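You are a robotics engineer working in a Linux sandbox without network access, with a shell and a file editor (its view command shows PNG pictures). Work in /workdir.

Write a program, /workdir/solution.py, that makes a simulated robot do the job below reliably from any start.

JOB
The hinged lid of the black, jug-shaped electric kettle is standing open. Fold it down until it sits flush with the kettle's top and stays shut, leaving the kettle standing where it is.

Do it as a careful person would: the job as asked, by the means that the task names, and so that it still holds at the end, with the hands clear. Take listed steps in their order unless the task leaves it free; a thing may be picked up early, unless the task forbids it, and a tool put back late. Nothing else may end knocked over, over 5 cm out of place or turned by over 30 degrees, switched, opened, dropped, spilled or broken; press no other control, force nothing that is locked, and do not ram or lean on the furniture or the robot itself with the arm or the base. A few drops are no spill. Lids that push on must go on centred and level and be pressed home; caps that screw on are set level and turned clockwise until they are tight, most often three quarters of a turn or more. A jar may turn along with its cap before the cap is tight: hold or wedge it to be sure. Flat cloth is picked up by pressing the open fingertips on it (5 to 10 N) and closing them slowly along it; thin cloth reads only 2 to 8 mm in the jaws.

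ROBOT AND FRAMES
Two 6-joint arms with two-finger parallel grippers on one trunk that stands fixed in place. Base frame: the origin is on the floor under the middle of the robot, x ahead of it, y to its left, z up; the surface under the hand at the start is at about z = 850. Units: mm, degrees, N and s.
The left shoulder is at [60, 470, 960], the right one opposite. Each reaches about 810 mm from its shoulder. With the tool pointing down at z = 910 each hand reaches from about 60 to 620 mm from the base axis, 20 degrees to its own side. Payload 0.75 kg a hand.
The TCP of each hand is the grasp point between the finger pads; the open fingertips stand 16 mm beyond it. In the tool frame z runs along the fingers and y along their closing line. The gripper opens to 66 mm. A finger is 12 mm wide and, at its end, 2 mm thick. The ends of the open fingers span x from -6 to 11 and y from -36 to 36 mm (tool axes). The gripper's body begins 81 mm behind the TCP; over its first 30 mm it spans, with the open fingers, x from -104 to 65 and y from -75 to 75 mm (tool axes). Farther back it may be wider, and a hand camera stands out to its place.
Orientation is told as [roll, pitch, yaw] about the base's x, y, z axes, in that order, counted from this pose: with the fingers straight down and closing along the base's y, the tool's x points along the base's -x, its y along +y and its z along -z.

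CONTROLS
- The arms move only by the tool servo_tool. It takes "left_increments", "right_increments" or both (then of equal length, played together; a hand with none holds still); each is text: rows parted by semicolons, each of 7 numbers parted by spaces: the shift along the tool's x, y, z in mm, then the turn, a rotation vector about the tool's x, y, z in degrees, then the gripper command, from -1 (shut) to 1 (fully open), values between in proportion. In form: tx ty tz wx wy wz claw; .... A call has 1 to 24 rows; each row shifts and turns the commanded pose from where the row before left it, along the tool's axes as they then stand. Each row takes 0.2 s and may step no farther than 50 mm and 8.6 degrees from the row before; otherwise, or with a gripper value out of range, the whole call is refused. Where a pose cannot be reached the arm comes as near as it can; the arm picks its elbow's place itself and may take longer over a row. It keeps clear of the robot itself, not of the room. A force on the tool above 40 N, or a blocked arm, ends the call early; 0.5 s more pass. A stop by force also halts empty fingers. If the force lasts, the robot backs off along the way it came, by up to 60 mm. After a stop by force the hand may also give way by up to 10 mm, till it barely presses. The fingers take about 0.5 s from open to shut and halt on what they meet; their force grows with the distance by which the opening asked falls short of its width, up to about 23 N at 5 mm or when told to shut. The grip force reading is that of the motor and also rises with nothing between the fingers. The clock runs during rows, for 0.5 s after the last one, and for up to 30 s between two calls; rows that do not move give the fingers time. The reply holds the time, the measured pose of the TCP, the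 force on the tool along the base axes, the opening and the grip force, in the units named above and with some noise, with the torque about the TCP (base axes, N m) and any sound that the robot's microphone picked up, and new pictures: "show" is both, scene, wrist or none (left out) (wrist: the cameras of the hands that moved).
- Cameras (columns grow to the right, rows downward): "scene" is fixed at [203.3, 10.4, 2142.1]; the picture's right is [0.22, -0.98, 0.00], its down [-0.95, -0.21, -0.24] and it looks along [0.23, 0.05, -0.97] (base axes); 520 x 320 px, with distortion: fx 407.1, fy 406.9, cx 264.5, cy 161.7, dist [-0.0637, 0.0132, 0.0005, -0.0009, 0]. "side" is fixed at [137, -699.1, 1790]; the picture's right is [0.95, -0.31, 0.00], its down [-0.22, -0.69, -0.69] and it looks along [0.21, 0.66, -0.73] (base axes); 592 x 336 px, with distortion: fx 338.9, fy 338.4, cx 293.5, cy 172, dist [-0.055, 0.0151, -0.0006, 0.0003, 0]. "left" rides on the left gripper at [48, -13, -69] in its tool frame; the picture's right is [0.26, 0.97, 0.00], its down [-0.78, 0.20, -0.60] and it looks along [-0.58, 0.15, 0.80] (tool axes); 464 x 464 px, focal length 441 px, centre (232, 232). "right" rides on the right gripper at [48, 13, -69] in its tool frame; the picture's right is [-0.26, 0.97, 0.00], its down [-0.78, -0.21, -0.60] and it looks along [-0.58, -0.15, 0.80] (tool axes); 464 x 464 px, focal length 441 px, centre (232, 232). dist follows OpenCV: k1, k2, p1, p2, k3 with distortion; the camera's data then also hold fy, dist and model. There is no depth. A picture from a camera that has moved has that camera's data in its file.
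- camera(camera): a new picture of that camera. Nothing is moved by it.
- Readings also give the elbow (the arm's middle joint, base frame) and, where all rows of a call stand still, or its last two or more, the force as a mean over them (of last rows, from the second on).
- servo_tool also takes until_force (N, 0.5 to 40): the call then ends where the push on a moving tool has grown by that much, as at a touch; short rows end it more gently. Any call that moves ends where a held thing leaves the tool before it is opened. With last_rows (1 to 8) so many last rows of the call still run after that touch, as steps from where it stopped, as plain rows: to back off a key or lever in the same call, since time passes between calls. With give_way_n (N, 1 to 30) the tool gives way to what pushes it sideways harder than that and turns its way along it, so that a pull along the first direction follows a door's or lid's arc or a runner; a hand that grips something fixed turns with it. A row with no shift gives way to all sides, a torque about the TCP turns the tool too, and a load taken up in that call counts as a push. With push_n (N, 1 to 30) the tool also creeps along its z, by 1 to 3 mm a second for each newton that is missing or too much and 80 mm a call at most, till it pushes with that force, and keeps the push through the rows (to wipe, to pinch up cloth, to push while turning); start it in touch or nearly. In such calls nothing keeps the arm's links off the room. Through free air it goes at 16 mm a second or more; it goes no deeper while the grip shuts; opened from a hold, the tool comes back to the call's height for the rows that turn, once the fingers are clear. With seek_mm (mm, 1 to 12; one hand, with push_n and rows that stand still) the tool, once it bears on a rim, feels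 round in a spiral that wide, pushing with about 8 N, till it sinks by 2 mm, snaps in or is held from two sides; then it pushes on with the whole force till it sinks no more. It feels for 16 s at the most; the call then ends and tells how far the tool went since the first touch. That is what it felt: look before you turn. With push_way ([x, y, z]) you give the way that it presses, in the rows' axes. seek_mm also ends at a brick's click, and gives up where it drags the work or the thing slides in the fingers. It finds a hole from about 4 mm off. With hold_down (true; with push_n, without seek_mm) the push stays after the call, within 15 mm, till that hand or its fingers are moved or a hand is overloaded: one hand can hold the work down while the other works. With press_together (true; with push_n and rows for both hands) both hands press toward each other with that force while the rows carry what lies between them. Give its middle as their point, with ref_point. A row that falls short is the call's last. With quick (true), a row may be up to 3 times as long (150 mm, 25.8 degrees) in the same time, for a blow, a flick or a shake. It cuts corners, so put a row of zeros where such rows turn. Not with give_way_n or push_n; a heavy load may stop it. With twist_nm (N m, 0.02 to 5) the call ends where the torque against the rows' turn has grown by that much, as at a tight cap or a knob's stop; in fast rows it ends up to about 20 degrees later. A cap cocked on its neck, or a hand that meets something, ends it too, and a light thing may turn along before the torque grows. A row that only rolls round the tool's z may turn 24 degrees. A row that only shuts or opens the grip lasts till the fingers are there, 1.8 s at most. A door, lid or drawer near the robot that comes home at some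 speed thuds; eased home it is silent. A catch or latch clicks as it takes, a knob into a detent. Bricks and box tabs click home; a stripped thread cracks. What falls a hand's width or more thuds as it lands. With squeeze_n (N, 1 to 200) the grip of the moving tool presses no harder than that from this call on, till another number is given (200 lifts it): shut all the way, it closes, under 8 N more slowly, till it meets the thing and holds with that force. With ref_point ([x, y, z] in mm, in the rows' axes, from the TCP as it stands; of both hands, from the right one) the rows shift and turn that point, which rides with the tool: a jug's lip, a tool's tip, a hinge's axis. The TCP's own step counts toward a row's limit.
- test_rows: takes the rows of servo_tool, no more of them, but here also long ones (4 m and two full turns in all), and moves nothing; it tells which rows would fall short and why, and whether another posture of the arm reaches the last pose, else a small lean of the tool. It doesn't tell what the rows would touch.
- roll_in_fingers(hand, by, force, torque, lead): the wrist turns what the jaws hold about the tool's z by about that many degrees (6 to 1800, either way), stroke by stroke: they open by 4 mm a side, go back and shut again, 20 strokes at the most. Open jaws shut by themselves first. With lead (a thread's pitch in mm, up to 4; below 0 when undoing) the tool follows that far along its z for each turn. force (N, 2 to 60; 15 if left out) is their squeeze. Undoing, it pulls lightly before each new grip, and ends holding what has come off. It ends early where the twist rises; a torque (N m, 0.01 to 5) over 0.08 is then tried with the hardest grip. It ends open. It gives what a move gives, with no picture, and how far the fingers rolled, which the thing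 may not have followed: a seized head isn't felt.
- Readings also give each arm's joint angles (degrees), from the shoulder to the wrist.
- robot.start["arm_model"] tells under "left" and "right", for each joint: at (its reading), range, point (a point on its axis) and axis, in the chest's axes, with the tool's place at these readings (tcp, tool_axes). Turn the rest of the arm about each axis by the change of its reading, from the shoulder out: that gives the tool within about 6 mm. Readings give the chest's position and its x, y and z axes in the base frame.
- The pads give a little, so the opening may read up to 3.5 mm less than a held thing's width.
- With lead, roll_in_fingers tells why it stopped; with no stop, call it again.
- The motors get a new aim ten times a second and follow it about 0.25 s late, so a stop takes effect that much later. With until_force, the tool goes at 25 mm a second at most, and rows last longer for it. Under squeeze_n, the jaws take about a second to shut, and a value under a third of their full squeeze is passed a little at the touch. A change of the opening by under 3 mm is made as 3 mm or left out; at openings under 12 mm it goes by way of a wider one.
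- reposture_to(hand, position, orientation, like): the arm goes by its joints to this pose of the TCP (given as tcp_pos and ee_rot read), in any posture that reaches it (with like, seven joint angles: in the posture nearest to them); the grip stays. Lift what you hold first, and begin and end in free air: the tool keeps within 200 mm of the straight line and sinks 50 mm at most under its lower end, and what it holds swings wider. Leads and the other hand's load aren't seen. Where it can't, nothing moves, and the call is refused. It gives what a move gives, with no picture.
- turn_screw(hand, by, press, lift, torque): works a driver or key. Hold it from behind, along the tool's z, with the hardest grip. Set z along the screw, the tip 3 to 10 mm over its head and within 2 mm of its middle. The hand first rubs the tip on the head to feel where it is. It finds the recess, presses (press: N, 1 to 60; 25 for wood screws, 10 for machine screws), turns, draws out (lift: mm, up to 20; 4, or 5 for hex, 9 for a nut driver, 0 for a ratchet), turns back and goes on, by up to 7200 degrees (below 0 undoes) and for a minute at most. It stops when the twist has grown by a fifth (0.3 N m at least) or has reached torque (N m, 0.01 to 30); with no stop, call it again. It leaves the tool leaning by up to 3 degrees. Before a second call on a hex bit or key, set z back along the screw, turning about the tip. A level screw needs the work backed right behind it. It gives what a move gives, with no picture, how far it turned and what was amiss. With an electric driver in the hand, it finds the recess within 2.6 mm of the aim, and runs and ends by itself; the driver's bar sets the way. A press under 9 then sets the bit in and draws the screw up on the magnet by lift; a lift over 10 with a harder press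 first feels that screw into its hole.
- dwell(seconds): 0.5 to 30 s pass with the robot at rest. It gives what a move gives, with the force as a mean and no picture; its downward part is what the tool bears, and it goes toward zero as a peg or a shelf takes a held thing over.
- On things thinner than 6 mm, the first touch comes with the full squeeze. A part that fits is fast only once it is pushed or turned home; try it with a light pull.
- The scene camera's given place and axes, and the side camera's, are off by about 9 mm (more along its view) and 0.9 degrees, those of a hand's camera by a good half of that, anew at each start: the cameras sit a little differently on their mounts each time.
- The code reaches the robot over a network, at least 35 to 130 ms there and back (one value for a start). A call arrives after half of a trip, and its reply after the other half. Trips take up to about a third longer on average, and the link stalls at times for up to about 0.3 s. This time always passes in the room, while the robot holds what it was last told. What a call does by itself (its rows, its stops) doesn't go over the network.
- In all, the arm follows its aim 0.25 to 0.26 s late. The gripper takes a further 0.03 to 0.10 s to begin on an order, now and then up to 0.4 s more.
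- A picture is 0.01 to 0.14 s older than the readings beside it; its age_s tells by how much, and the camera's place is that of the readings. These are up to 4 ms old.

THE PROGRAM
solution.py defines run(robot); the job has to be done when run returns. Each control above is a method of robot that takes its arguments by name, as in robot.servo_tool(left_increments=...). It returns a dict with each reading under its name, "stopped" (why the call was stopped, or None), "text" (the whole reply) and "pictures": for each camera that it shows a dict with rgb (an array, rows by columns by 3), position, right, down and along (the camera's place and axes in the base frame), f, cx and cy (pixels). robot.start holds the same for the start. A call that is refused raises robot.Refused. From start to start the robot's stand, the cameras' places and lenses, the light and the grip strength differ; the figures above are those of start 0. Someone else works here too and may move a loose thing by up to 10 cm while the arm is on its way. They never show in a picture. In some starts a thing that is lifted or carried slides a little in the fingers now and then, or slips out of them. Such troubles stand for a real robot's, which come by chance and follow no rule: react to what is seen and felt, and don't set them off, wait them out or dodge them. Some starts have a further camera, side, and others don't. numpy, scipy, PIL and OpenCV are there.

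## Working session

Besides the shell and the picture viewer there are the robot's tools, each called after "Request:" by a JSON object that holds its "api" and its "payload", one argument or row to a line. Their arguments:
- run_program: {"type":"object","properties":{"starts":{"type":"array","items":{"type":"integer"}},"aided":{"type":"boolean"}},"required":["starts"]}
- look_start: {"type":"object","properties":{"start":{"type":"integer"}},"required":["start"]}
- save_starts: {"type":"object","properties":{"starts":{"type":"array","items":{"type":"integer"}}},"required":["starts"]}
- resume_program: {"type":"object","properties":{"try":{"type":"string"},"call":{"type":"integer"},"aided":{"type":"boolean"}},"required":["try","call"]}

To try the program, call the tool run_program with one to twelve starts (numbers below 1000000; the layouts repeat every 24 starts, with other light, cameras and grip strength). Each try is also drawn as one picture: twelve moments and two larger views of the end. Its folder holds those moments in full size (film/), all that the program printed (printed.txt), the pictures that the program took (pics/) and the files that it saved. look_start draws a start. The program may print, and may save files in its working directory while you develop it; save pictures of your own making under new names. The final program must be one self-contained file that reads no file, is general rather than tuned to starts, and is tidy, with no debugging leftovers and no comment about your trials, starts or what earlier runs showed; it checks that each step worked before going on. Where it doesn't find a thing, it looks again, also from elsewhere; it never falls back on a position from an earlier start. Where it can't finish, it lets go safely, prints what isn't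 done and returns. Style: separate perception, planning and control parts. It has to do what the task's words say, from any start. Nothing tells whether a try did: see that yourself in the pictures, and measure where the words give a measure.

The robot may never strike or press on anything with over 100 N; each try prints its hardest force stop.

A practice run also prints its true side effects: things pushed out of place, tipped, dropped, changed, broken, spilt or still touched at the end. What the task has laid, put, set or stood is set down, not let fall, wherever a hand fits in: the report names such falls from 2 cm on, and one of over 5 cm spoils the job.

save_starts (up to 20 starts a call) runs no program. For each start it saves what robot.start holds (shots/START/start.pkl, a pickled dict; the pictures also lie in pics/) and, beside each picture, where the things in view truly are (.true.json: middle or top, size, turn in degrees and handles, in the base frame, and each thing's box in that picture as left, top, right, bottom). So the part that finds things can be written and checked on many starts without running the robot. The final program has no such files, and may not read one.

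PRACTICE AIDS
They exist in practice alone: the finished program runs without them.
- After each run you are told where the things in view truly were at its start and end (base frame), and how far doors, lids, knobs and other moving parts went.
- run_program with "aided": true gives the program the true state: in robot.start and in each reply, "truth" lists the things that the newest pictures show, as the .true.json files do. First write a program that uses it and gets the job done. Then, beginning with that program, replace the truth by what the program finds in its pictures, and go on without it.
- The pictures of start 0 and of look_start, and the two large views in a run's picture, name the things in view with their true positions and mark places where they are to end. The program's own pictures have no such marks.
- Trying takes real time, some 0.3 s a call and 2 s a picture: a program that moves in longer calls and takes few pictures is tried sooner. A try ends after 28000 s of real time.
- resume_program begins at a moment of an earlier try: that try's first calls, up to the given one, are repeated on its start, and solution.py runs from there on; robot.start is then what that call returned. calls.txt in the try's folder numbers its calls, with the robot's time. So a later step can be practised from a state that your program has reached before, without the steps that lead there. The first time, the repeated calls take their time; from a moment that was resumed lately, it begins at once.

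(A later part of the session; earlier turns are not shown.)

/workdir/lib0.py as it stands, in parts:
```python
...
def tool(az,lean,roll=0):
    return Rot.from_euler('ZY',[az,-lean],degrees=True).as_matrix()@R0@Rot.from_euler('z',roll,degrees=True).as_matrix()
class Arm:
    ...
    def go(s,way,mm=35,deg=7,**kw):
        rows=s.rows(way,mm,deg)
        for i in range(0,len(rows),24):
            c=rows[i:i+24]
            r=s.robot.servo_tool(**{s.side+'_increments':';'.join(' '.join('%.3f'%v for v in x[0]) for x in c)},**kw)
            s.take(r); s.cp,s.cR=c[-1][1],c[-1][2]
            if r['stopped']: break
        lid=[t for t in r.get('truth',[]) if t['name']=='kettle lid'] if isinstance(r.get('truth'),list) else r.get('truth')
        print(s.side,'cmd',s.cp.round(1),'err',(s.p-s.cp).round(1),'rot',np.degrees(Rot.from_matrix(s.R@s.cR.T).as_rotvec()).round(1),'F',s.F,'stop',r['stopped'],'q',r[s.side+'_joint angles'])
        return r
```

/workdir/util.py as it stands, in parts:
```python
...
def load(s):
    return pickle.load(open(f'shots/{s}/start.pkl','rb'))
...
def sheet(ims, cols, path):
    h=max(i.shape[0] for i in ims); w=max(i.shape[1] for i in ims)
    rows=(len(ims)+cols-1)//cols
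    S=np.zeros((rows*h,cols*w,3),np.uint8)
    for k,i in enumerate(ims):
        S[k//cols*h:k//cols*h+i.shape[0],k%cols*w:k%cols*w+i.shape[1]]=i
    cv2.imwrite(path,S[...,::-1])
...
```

Request:
{"api": "run_program", "payload": {
  "starts": [0],
  "aided": true
}}

```text
start 0: the program ran to its end; ended at 30 s after 32 calls; force stops 0; side effects: none; picture: runs/004_start0/film.png
truly, at the start (base frame, mm): kettle lid middle [520.0, 33.0, 1092.0], turned to 84.8 degrees (shut 0.0, open 85.0); oven glove middle [411.0, 511.0, 864.0], turned -82.0 degrees; kettle cord middle [592.0, 453.0, 860.0]; kettle plug middle [540.0, 788.0, 980.0], turned 0.0 degrees; hob power key middle [612.0, -515.0, 856.0], slid to -0.0 (shut 0.0, open 2.0); hob minus key middle [612.0, -435.0, 856.0], slid to -0.0 (shut 0.0, open 2.0)
truly, at the end (base frame, mm): kettle lid middle [520.0, 58.0, 1055.0], turned to 2.7 degrees (shut 0.0, open 85.0); kettle switch middle [526.0, -35.0, 1059.0], turned to 0.0 degrees (shut 0.0, open 12.0); electric kettle middle [520.0, 23.0, 956.0], turned -90.0 degrees; oven glove middle [411.0, 511.0, 864.0], turned -82.0 degrees; mushroom piece middle [753.0, -83.0, 890.0], turned 163.0 degrees; mushroom piece middle [762.0, -43.0, 888.0], turned 33.0 degrees
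truly, parts that move: kettle lid turns from 0 (shut) to 85 (open) degrees: 84.8 at the start, 1.8 to 84.8 on the way, 2.7 at the end; hob power key slides from 0 (shut) to 2 (open) mm: -0 at the start, -0 to -0 on the way, -0 at the end; hob minus key slides from 0 (shut) to 2 (open) mm: -0 at the start, -0 to -0 on the way, -0 at the end; kettle switch turns from 0 (shut) to 12 (open) degrees: 0 at the start, 0 to 0 on the way, 0 at the end; cook key slides from 0 (shut) to 2 (open) mm: -0 at the start, -0 to -0 on the way, -0 at the end; rice cooker lid catch turns from 0 (shut) to 22 (open) degrees: -0 at the start, -0 to -0 on the way, -0 at the end; left ring key slides from 0 (shut) to 2 (open) mm: -0 at the start, -0 to -0 on the way, -0 at the end
, 37.2, -147.5]
   tip [ 0.5 24.1 45.5] lid (2.7, [520.0, 25.0, 1059.0]) [] ["right joints allow a turn about the tool's z of"]
right cmd [ 510.3   54.4 1110.4] err [ 0.9 -2.6 -6.5] rot [-0.9  0.1 -0.2] F [-17.  -22.5  -8.6] stop None q [50.6, 34.9, 0.0, 48.6, -8.2, 37.5, -146.2]
   tip [ 1.  36.5 36.7] lid (2.7, [520.0, 25.0, 1059.0]) [] ["right joints allow a turn about the tool's z of"]
right cmd [ 510.3   64.3 1098.8] err [ 0.8 -2.9 -7.2] rot [-1.1  0.4 -0.2] F [-16.7 -22.3  -5.8] stop None q [51.3, 37.1, 0.0, 47.0, -9.3, 37.5, -144.9]
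   tip [ 0.8 46.1 24.3] lid (2.7, [520.0, 25.0, 1059.0]) [] ["right joints allow a turn about the tool's z of"]
right cmd [ 510.3   70.2 1086.9] err [ 1.2 -2.8 -5.3] rot [-1.   0.3 -0.3] F [-5.4 -9.8  0.9] stop None q [51.7, 38.3, 0.0, 46.9, -10.2, 36.3, -143.8]
   tip [ 1.3 52.1 14.4] lid (2.7, [520.0, 25.0, 1059.0]) [] ["right joints allow a turn about the tool's z of"]
right cmd [ 510.3   73.1 1075. ] err [ 2.1 -1.7 -1.5] rot [-0.6 -0.  -0.3] F [2.7 2.7 7.3] stop None q [51.9, 38.9, 0.0, 47.5, -11.0, 34.6, -142.9]
   tip [ 2.2 56.1  6.4] lid (2.7, [520.0, 25.0, 1059.0]) [] ["right joints allow a turn about the tool's z of"]
right cmd [ 510.3   73.1 1067. ] err [2.5 1.4 4.2] rot [ 0.1 -1.1 -0.1] F [15.6 19.8 15. ] stop None q [52.0, 39.0, 0.0, 48.6, -11.8, 32.3, -142.4]
   tip [ 2.7 59.4  4.4] lid (2.0, [520.0, 25.0, 1059.0]) [] ["right joints allow a turn about the tool's z of"]
right cmd [ 510.3   73.1 1059. ] err [ 1.8  1.3 12. ] rot [ 0.7 -1.6  0. ] F [14.4 19.5 16.3] stop None q [52.1, 38.4, 0.0, 50.2, -12.3, 30.6, -141.7]
   tip [ 2.  59.4  4.4] lid (1.9, [520.0, 25.0, 1059.0]) [] ["right joints allow a turn about the tool's z of"]
right cmd [ 510.3   73.1 1051. ] err [ 1.5  1.5 19.6] rot [ 1.3 -2.1  0.1] F [13.9 18.1 18.2] stop None q [52.1, 38.0, 0.0, 51.4, -12.9, 29.0, -141.1]
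   tip [ 1.8 59.6  4.2] lid (1.8, [520.0, 25.0, 1059.0]) [] ["right joints allow a turn about the tool's z of"]
right cmd [ 510.3   73.1 1125. ] err [ 2.3  0.1 -6.9] rot [-0.9 -0.  -0.4] F [-19.1 -25.7 -12.1] stop None q [52.0, 42.5, 0.0, 32.2, -8.8, 46.4, -145.9]
   tip [ 2.4 57.9 51. ] lid (2.7, [520.0, 25.0, 1059.0]) [] ["right joints allow a turn about the tool's z of"]
right cmd [ 437.1  -45.  1197. ] err [  3.7   9.2 -21.2] rot [-2.3  1.  -0.1] F [11.7 16.2  8.9] stop None q [50.5, 10.2, 0.0, 72.6, -7.7, 39.8, -147.2]
   tip [-69.6 -51.3 108.2] lid (2.7, [520.0, 25.0, 1059.0]) [] ["right joints allow a turn about the tool's z of"]
```

```bash
cd /workdir; head -20 runs/004_start0/printed.txt | cut -c1-200; python3 -c "
from util import *
o=pickle.load(open('runs/004_start0/explore.pkl','rb'))
g=lambda im:(255*(im/255)**.7).astype(np.uint8)
idx=[0,1,2,3,4,5,9,12,13,14]
ims=[cv2.resize(g(o[i]['pictures']['right']['rgb']),(380,380)) for i in idx[:5]]+[cv2.resize(g(o[i]['pictures']['left']['rgb'][::-1,::-1]),(380,380)) for i in idx[:5]]
ims+=[cv2.resize(g(o[i]['pictures']['right']['rgb']),(380,380)) for i in idx[5:]]+[cv2.resize(g(o[i]['pictures']['left']['rgb'][::-1,::-1]),(380,380)) for i in idx[5:]]
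sheet(ims,5,'v/a.png')
for t in o[-1]['truth']: print(t)
for r in o: print([l for l in r['text'].split('\n') if not l.startswith(('left','right','chest','time'))])
"
```

```text
left cmd [ 299.2  250.1 1149. ] err [-1.1  2.8  3.8] rot [-0.1 -0.4  0.2] F [2.  1.3 6.5] stop None q [47.4, -25.4, 0.0, 102.9, -8.5, 71.3, 15.3]
right cmd [ 347.2 -147.2 1229. ] err [-1.9 -3.3 -4.6] rot [-1.2 -0.1 -0.7] F [-7.7 -9.3 -9.4] stop None q [49.0, -12.9, 0.0, 85.6, -1.9, 58.3, -78.9]
right cmd [ 403.9  -82.4 1237. ] err [-2.2 -0.  -4.3] rot [-0.8  0.1 -0.1] F [-10.  -11.5 -11. ] stop None q [50.4, -1.0, 0.0, 76.9, -6.6, 45.0, -148.1]
   tip [-108.6  -97.7  165.6] lid (84.8, [520.0, 25.0, 1059.0]) [] ["right joints allow a turn about the tool's z of"]
right cmd [ 437.1  -45.  1197. ] err [-3.9 -0.7 -6.3] rot [-1.2  0.5 -0. ] F [-10.3 -12.7  -7.1] stop None q [50.2, 7.5, 0.0, 74.0, -7.0, 40.1, -147.6]
   tip [-77.1 -61.  123.4] lid (84.8, [520.0, 25.0, 1059.0]) [] ["right joints allow a turn about the tool's z of"]
right cmd [ 500.3  -24.9 1142. ] err [-3.2 -1.5 -6.3] rot [-1.3  0.4 -0.1] F [-13.5 -13.5  -6.7] stop None q [45.6, 18.6, 0.0, 68.8, -1.2, 33.8, -154.4]
   tip [-13.2 -41.7  68.4] lid (84.8, [520.0, 25.0, 1059.0]) [] ["right joints allow a turn about the tool's z of"]
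right cmd [ 510.3   12.2 1125.5] err [ 1.3 -3.1 -5.3] rot [-0.8 -0.  -0.4] F [-14.6 -18.   -9.2] stop None q [47.4, 26.5, 0.0, 59.7, -4.1, 34.4, -150.9]
   tip [ 1.4 -6.2 53.1] lid (80.4, [520.0, 25.0, 1059.0]) [] ["right joints allow a turn about the tool's z of"]
right cmd [ 510.3   27.5 1124.2] err [ 1.2 -3.1 -5.4] rot [-0.8  0.1 -0.3] F [-15.8 -19.3  -9.5] stop None q [48.6, 29.4, 0.0, 55.2, -5.6, 36.2, -149.2]
   tip [ 1.3  9.1 51.6] lid (3.2, [520.0, 25.0, 1059.0]) [] ["right joints allow a turn about the tool's z of"]
right cmd [ 510.3   41.9 1119.1] err [ 0.5 -2.5 -6.4] rot [-0.8  0.2 -0.2] F [-16.1 -21.3  -9.8] stop None q [49.7, 32.3, 0.0, 51.4, -7.0, 37.2, -147.5]
   tip [ 0.5 24.1 45.5] lid (2.7, [520.0, 25.0, 1059.0]) [] ["right joints allow a turn about the tool's z of"]
right cmd [ 510.3   54.4 1110.4] err [ 0.9 -2.6 -6.5] rot [-0.9  0.1 -0.2] F [-17.  -22.5  -8.6] stop None q [50.6, 34.9, 0.0, 48.6, -8.2, 37.5, -146.2]
   tip [ 1.  36.5 36.7] lid (2.7, [520.0, 25.0, 1059.0]) [] ["right joints allow a turn about the tool's z of"]
right cmd [ 510.3   64.3 1098.8] err [ 0.8 -2.9 -7.2] rot [-1.1  0.4 -0.2] F [-16.7 -22.3  -5.8] stop None q [51.3, 37.1, 0.0, 47.0, -9.3, 37.5, -144.9]
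   tip [ 0.8 46.1 24.3] lid (2.7, [520.0, 25.0, 1059.0]) [] ["right joints allow a turn about the tool's z of"]
right cmd [ 510.3   70.2 1086.9] err [ 1.2 -2.8 -5.3] rot [-1.   0.3 -0.3] F [-5.4 -9.8  0.9] stop None q [51.7, 38.3, 0.0, 46.9, -10.2, 36.3, -143.8]
   tip [ 1.3 52.1 14.4] lid (2.7, [520.0, 25.0, 1059.0]) [] ["right joints allow a turn about the tool's z of"]
{'name': 'kettle lid', 'centre': [520.0, 58.0, 1055.0], 'handles': [[520.0, 110.0, 1061.0]], 'moves': 'turns', 'axis': [1.0, 0.0, 0.0], 'pivot': [520.0, 25.0, 1059.0], 'now': 2.7, 'shut_open': [0.0, 85.0]}
{'name': 'kettle switch', 'centre': [526.0, -35.0, 1059.0], 'handles': [[526.0, -43.0, 1060.0]], 'moves': 'turns', 'axis': [1.0, 0.07, 0.0], 'pivot': [525.0, -18.0, 1061.0], 'now': 0.0, 'shut_open': [0.0, 12.0]}
{'name': 'electric kettle', 'centre': [520.0, 23.0, 956.0], 'size': [221.0, 154.0, 219.0], 'yaw': -90.0, 'tilt': 0, 'foot_top_z': [847.0, 1066.0], 'handles': [[528.0, -72.0, 975.0]]}
{'name': 'oven glove', 'centre': [411.0, 511.0, 864.0], 'size': [292.0, 180.0, 28.0], 'yaw': -82.0, 'tilt': 0, 'foot_top_z': [850.0, 878.0]}
{'name': 'mushroom piece', 'centre': [753.0, -83.0, 890.0], 'size': [31.0, 15.0, 8.0], 'yaw': 163.0, 'tilt': 14, 'foot_top_z': [884.0, 897.0]}
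{'name': 'mushroom piece', 'centre': [762.0, -43.0, 888.0], 'size': [33.0, 26.0, 14.0], 'yaw': 33.0, 'tilt': 23, 'foot_top_z': [875.0, 900.0]}
[]
[]
[]
[]
[]
[]
[]
[]
[]
[]
[]
[]
[]
[]
[]
```

View /workdir/v/a.png

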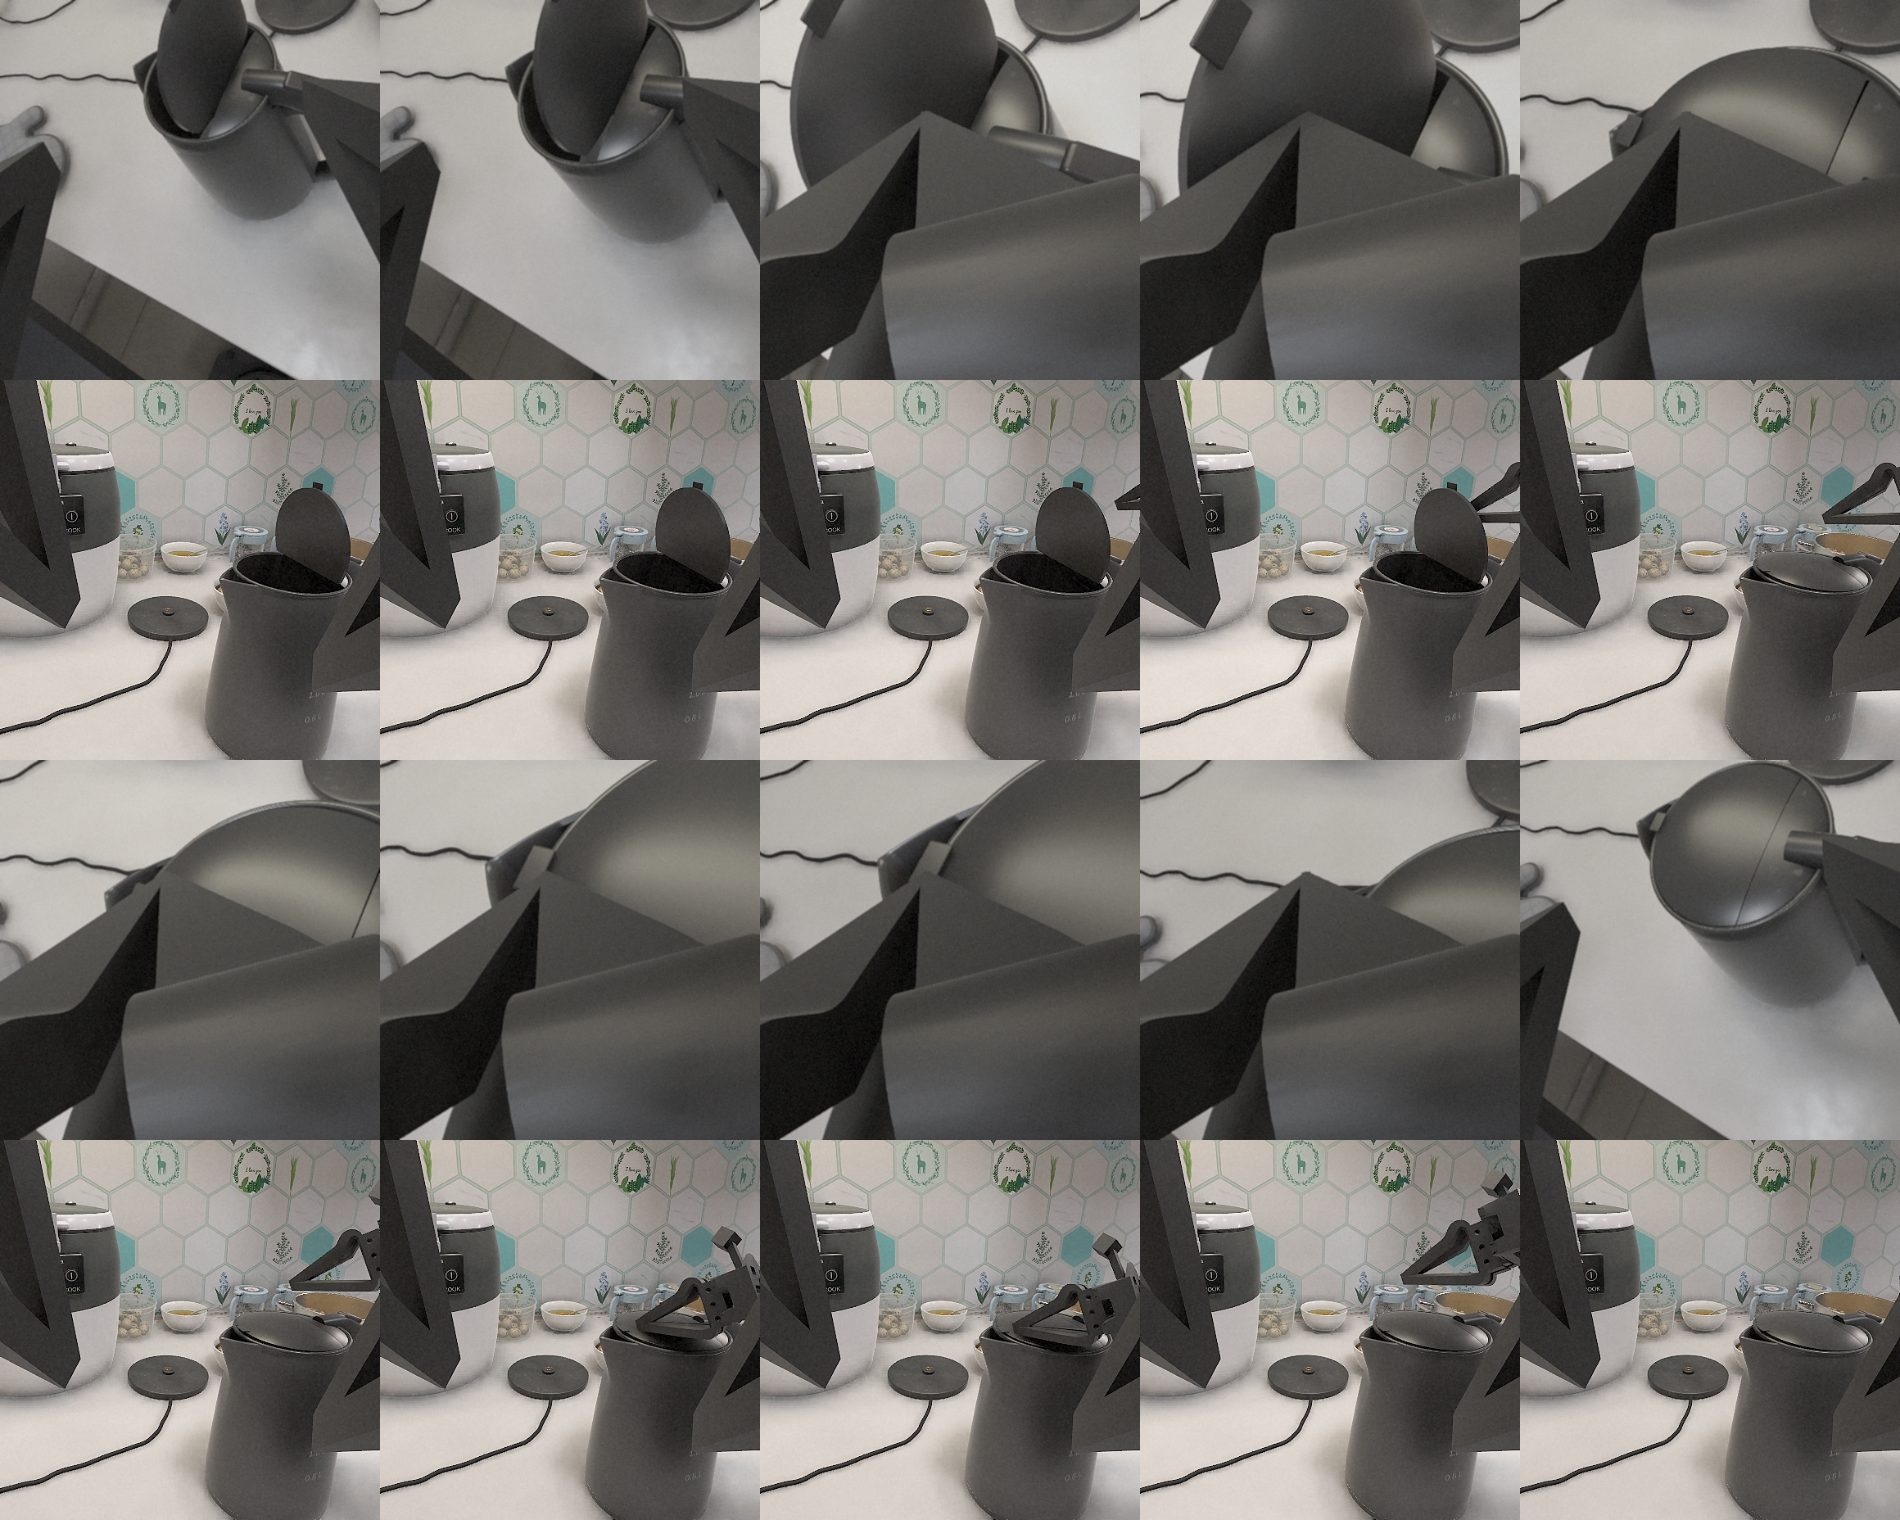

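```bash
cd /workdir; cat lib0.py > solution.py; cat >> solution.py <<'E'
def lid_of(r): 
    l=[t for t in r['truth'] if t['name']=='kettle lid']
    return l[0] if l else None
def run(robot):
    piv=np.array(lid_of(robot.start)['pivot']); c=piv+[0,22,0]
    out=[]
    A={h:Arm(robot,h) for h in ('left','right')}
    def way(h):
        d=c-[60,470 if h=='left' else -470,960]; az=np.degrees(np.arctan2(d[1],d[0])); return az,np.array([np.cos(np.radians(az)),np.sin(np.radians(az)),0])
    def go(h,p,R,pic=True,**kw):
        a=A[h]
        r=a.go([(np.array(p)-R[:,2]*16,R)],**kw); 
        if pic: r['pictures'].update(robot.camera(camera='left' if h=='right' else 'right')['pictures']); out.append(r)
        ld=lid_of(r); print('   tip',(a.p+a.R[:,2]*16-piv).round(1),'lid',ld and (ld['now'],ld['pivot']),[l for l in r['text'].split('\n') if not l.startswith(('left','right','chest','time'))])
    az,u=way('right'); R=tool(az-3,58,0)
    go('right',c-u*160+[0,0,120],R,pic=False)
    A['right'].grip=-1
    go('right',piv+[-10,-40,75],R,show='wrist')
    go('right',piv+[0,25,72],R,mm=6,show='wrist')
    go('right',c-u*160+[0,0,120],R,pic=False)
    A['right'].grip=1
    go('right',c-u*200+[0,0,80],tool(az,35),show='wrist')
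    az,u=way('left'); R=tool(az,38,0)
    go('left',c-u*200+[0,0,120],R,show='wrist')
    go('left',c-u*140+[0,0,40],tool(az,45),show='wrist')
    go('left',c-u*80+[0,0,60],R,show='wrist')
    A['left'].grip=-1
    P=piv+[0,58,0]
    go('left',P+[0,0,40],R,show='wrist')
    for z in (10,0,-10,-20,-30,-40,-50,-60):
        go('left',P+[0,0,z],R,mm=5,show='wrist')
        if A['left'].r['stopped'] or lid_of(A['left'].r)['now']<0.5: break
    go('left',P+[0,0,50],R,mm=10,show='wrist')
    A['left'].grip=1
    go('left',c-u*80+[0,0,60],R,show='wrist')
    go('left',c-u*140+[0,0,40],tool(az,45),show='wrist')
    pickle.dump(out,open('explore.pkl','wb'))
E
```

```text
(no output)
```

Request:
{"api": "run_program", "payload": {
  "starts": [0],
  "aided": true
}}

```text
start 0: the program ran to its end; ended at 30 s after 32 calls; force stops 0; side effects: none; picture: runs/005_start0/film.png
truly, at the start (base frame, mm): kettle lid middle [520.0, 33.0, 1092.0], turned to 84.8 degrees (shut 0.0, open 85.0); oven glove middle [411.0, 511.0, 864.0], turned -82.0 degrees; kettle cord middle [592.0, 453.0, 860.0]; kettle plug middle [540.0, 788.0, 980.0], turned 0.0 degrees; hob power key middle [612.0, -515.0, 856.0], slid to -0.0 (shut 0.0, open 2.0); hob minus key middle [612.0, -435.0, 856.0], slid to -0.0 (shut 0.0, open 2.0)
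truly, at the end (base frame, mm): kettle lid middle [520.0, 58.0, 1053.0], turned to -0.0 degrees (shut 0.0, open 85.0); kettle switch middle [526.0, -35.0, 1059.0], turned to 0.0 degrees (shut 0.0, open 12.0); electric kettle middle [520.0, 24.0, 956.0], turned -90.0 degrees; rice cooker lid catch middle [771.0, 276.0, 1115.0], turned to -0.0 degrees (shut 0.0, open 22.0); cook key middle [778.0, 250.0, 1057.0], slid to -0.0 (shut 0.0, open 2.0); left ring key middle [612.0, -310.0, 856.0], slid to -0.0 (shut 0.0, open 2.0); kettle cord middle [592.0, 453.0, 860.0]; oven glove middle [411.0, 511.0, 864.0], turned -82.0 degrees; mushroom piece middle [762.0, -43.0, 888.0], turned 33.0 degrees
truly, parts that move: kettle lid turns from 0 (shut) to 85 (open) degrees: 84.8 at the start, -0 to 84.8 on the way, -0 at the end; hob power key slides from 0 (shut) to 2 (open) mm: -0 at the start, -0 to -0 on the way, -0 at the end; hob minus key slides from 0 (shut) to 2 (open) mm: -0 at the start, -0 to -0 on the way, -0 at the end; kettle switch turns from 0 (shut) to 12 (open) degrees: 0 at the start, 0 to 0 on the way, 0 at the end; rice cooker lid catch turns from 0 (shut) to 22 (open) degrees: -0 at the start, -0 to -0 on the way, -0 at the end; left ring key slides from 0 (shut) to 2 (open) mm: -0 at the start, -0 to -0 on the way, -0 at the end; cook key slides from 0 (shut) to 2 (open) mm: -0 at the start, -0 to -0 on the way, -0 at the end
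-3.2  3.8 -2.9] rot [0.9 0.5 0.3] F [ -9.6   9.5 -11. ] stop None q [42.8, -11.0, 0.0, 85.1, -0.6, 68.9, 0.4]
   tip [-150.5  161.4  116.9] lid (2.7, [520.0, 25.0, 1059.0]) []
left cmd [ 408.6  149.4 1110.3] err [-1.6 -0.6  4.6] rot [ 0.4 -0.4  0.1] F [ 0.4 -1.5  7.1] stop None q [43.1, -5.3, 0.0, 96.8, -1.1, 43.6, 0.7]
   tip [-104.6  116.2   44.6] lid (2.7, [520.0, 25.0, 1059.0]) []
left cmd [ 453.9  107.8 1131.6] err [-3.2  0.8 -2.9] rot [ 0.6 -0.1 -0. ] F [-13.5  11.4  -9.6] stop None q [43.0, 10.5, 0.0, 71.3, -0.7, 60.5, 0.3]
   tip [-62.  77.  57.] lid (2.7, [520.0, 25.0, 1059.0]) []
left cmd [ 512.7   89.7 1111.6] err [-0.7 -1.1 -3.2] rot [ 0.6  0.  -0.1] F [-20.2  15.1 -12. ] stop None q [39.6, 23.6, 0.0, 55.8, 1.7, 63.1, -3.5]
   tip [-0.8 57.  36.7] lid (2.7, [520.0, 25.0, 1059.0]) []
left cmd [ 512.7   89.7 1081.6] err [ 1.3 -2.2 -0.3] rot [ 0.3 -0.4 -0.1] F [ 13.  -12.4  14.4] stop None q [39.6, 22.9, 0.0, 62.1, 1.8, 56.9, -3.8]
   tip [ 1.3 55.9  9.7] lid (2.2, [520.0, 25.0, 1059.0]) []
left cmd [ 512.7   89.7 1071.6] err [ 1.1 -1.8  9.4] rot [-0.3 -1.1 -0.1] F [ 12.1 -10.6  19. ] stop None q [39.6, 22.2, 0.0, 63.7, 1.8, 55.2, -3.8]
   tip [ 1.3 56.2  9.6] lid (2.1, [520.0, 25.0, 1059.0]) []
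left cmd [ 512.7   89.7 1061.6] err [ 1.  -1.6 19.2] rot [-0.8 -1.9 -0. ] F [10.1 -9.7 22.8] stop None q [39.6, 21.4, 0.0, 65.4, 1.9, 53.2, -4.0]
   tip [ 1.4 56.2  9.5] lid (1.9, [520.0, 25.0, 1059.0]) []
left cmd [ 512.7   89.7 1051.6] err [ 0.8 -1.1 28.9] rot [-1.7 -2.8 -0.1] F [10.9 -8.6 26.3] stop None q [39.5, 20.6, 0.0, 67.3, 2.0, 50.9, -4.1]
   tip [ 1.3 56.6  9.5] lid (1.7, [520.0, 25.0, 1059.0]) []
left cmd [ 512.7   89.7 1041.6] err [ 0.8 -0.6 37. ] rot [-2.2 -3.5 -0.1] F [10.5 -8.1 30.9] stop None q [39.5, 20.0, 0.0, 68.9, 2.0, 49.1, -4.1]
   tip [ 1.5 56.9  7.7] lid (-0.0, [520.0, 25.0, 1059.0]) ['heard: click']
left cmd [ 512.7   89.7 1121.6] err [-1.6  0.9 -3.8] rot [ 0.7  0.2 -0.3] F [-19.8  17.4 -12.7] stop None q [39.5, 23.9, 0.0, 53.2, 1.9, 65.5, -3.8]
   tip [-1.7 59.  46.1] lid (-0.0, [520.0, 25.0, 1059.0]) []
left cmd [ 453.9  107.8 1131.6] err [  6.   -4.3 -14.8] rot [ 1.7  1.5 -0.2] F [ 17.  -14.7   9.7] stop None q [42.5, 13.6, 0.0, 68.5, 0.1, 62.1, -0.5]
   tip [-53.2  72.2  44.8] lid (-0.0, [520.0, 25.0, 1059.0]) []
left cmd [ 408.6  149.4 1110.3] err [  4.3  -2.2 -10.1] rot [ 1.9  1.  -0.3] F [ 13.6 -11.3   5.6] stop None q [42.6, -3.2, 0.0, 96.3, -0.5, 43.9, -0.4]
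   tip [-99.  114.9  29.5] lid (-0.0, [520.0, 25.0, 1059.0]) []
```

```bash
cd /workdir; head -12 runs/005_start0/printed.txt | cut -c1-200; python3 -c "
from util import *
o=pickle.load(open('runs/005_start0/explore.pkl','rb'))
print(len(o), [k for k in o[11] if not k.startswith(('left','right'))], o[11].get('heard'))
g=lambda im:(255*(im/255)**.6).astype(np.uint8)[::-1,::-1]
ims=[g(o[i]['pictures'][c]['rgb']) for i,c in [(0,'right'),(2,'right'),(10,'right'),(14,'right'),(4,'left'),(5,'left'),(13,'left'),(14,'left')]]
sheet(ims,4,'v/a.png')
"
```

```text
right cmd [ 404.1  -82.2 1187.5] err [-0.8 -1.6 -3.9] rot [-1.   0.2 -0.2] F [-9.2 -9.2 -5.9] stop None q [50.0, -1.6, 0.0, 85.8, -6.9, 39.1, 7.5]
   tip [-107.2  -99.3  115.9] lid (84.8, [520.0, 25.0, 1059.0]) []
right cmd [ 500.5  -24.7 1142.5] err [-2.9 -0.1 -4.7] rot [-1.   0.1  0.1] F [-15.9 -13.8  -9.8] stop None q [45.6, 19.7, 0.0, 65.8, -0.8, 37.3, 0.1]
   tip [-12.9 -40.3  70.1] lid (84.8, [520.0, 25.0, 1059.0]) []
right cmd [ 510.5   40.3 1139.5] err [ 0.8 -1.1 -5.4] rot [-1.   0.1  0.1] F [-18.6 -23.7 -12.6] stop None q [49.6, 35.2, 0.0, 41.1, -5.2, 46.7, 5.2]
   tip [ 0.8 23.7 66.4] lid (2.7, [520.0, 25.0, 1059.0]) []
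right cmd [ 404.1  -82.2 1187.5] err [  4.7   7.4 -15.6] rot [-1.8  0.7  0.1] F [11.9 12.2  6.9] stop None q [50.3, 0.6, 0.0, 84.9, -7.2, 38.7, 7.8]
   tip [-101.8  -90.4  104. ] lid (2.7, [520.0, 25.0, 1059.0]) []
right cmd [ 381.  -109.3 1152.1] err [-1.3 -0.2 -2.2] rot [-0.4 -0.3  0.1] F [-10.4 -11.2 -11.3] stop None q [48.6, 2.6, 0.0, 76.5, -0.5, 66.1, 0.0]
   tip [-134.1 -127.7   77.8] lid (2.7, [520.0, 25.0, 1059.0]) []
left cmd [ 365.5  189.  1191.6] err [-3.2  3.8 -2.9] rot [0.9 0.5 0.3] F [ -9.6   9.5 -11. ] stop None q [42.8, -11.0, 0.0, 85.1, -0.6, 68.9, 0.4]
   tip [-150.5  161.4  116.9] lid (2.7, [520.0, 25.0, 1059.0]) []
15 ['stopped', 'text', 'time_s', 'chest position', 'chest axes', 'heard', 'truth', 'pictures'] click
```

View /workdir/v/a.png

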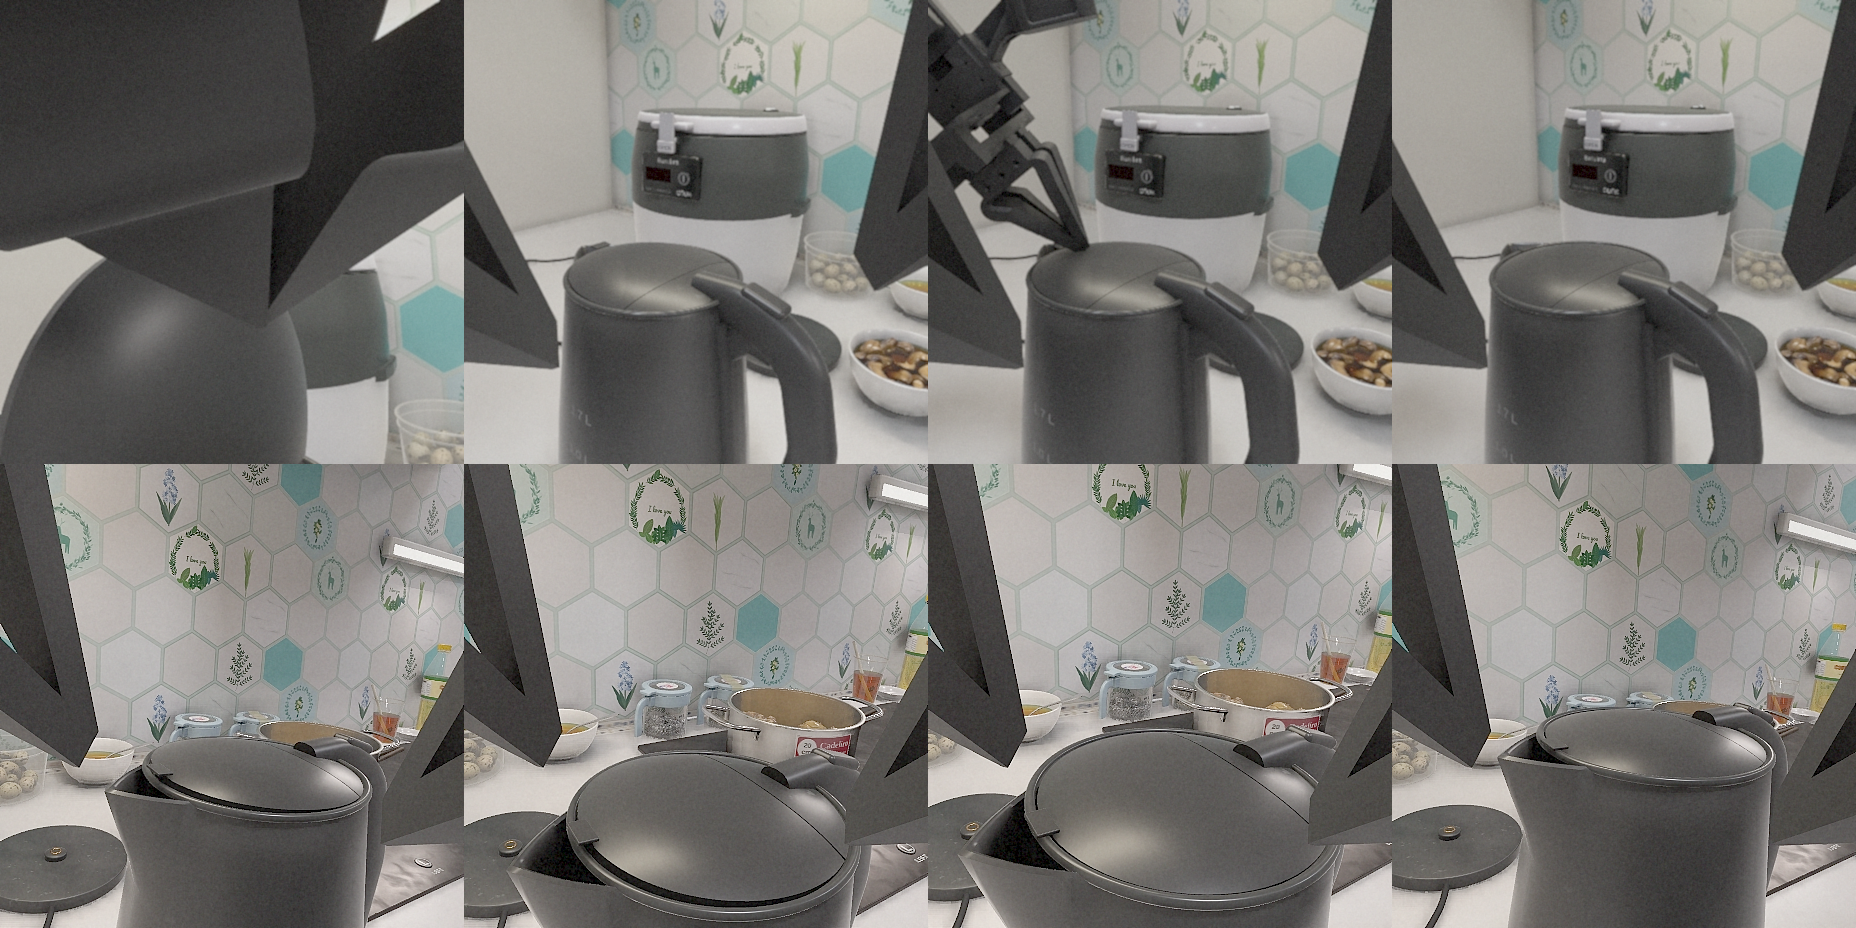

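```bash
cd /workdir; sed -i "s/^        print(s.side,'cmd'/        if s.log is None: print(s.side,'cmd'/" lib0.py; cat lib0.py > solution.py; cat >> solution.py <<'E'
def thing(r,n='kettle lid'): 
    l=[t for t in r['truth'] if t['name']==n]
    return l[0] if l else None
def run(robot):
    piv=np.array(thing(robot.start)['pivot']); c=piv+[0,25,0]
    out=[]
    A={h:Arm(robot,h) for h in ('left','right')}
    def way(h):
        d=c-[60,470 if h=='left' else -470,960]; az=np.degrees(np.arctan2(d[1],d[0])); return az,np.array([np.cos(np.radians(az)),np.sin(np.radians(az)),0])
    def go(h,p,R,tag=None,**kw):
        a=A[h]
        if tag: kw['show']='wrist'
        r=a.go([(np.array(p)-R[:,2]*16,R)],**kw); r['tag']=tag; r['hand']=h; r['cmd']=np.array(p); out.append(r)
        return r
    az,u=way('right'); R=tool(az-3,58,0)
    go('right',c-u*300+[0,0,140],tool(az,24),'far')
    go('right',c-u*190+[0,0,110],tool(az,36),'near')
    A['right'].grip=-1
    go('right',piv+[-10,-40,72],R)
    r=go('right',piv+[0,25,68],R,mm=6)
    ang=thing(r) and thing(r)['now']
    go('right',c-u*160+[0,0,120],R)
    A['right'].grip=1
    go('right',c-u*200+[0,0,80],tool(az,35),'after')
    az,u=way('left'); lean=40 if piv[0]<550 else 46; R=tool(az,lean,0)
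    go('left',c-u*280+[0,0,140],tool(az,24),'far')
    go('left',c-u*130+[0,0,70],tool(az,33),'near')
    r=go('left',c-u*90+[0,0,50],R,'close')
    ang2=thing(r)['now']; piv2=np.array(thing(r)['pivot'])
    A['left'].grip=-1
    P=piv2+[0,68,0]
    go('left',P+[0,0,40],R)
    r=go('left',P+[0,0,20],R,mm=5)
    log=[]
    for z in range(5,-100,-5):
        r=go('left',P+[0,0,z],R,mm=5); a=A['left']
        log.append((z,a.F.round(0).tolist(),(a.p+a.R[:,2]*16-piv2).round(0).tolist(),thing(r) and thing(r)['now'],r.get('heard'),r['stopped']))
        if r['stopped'] or r.get('heard'): break
    r=robot.camera(camera='right'); r['tag']='watch'; r['hand']='right'; out.append(r)
    go('left',P+[0,0,50],R,mm=10)
    A['left'].grip=1
    go('left',c-u*90+[0,0,60],R,'check')
    print('lid',ang,ang2,'moved',piv2-piv); print(log[1]); print(log[-1])
    pickle.dump(out,open('explore.pkl','wb'))
E
```

```text
(no output)
```

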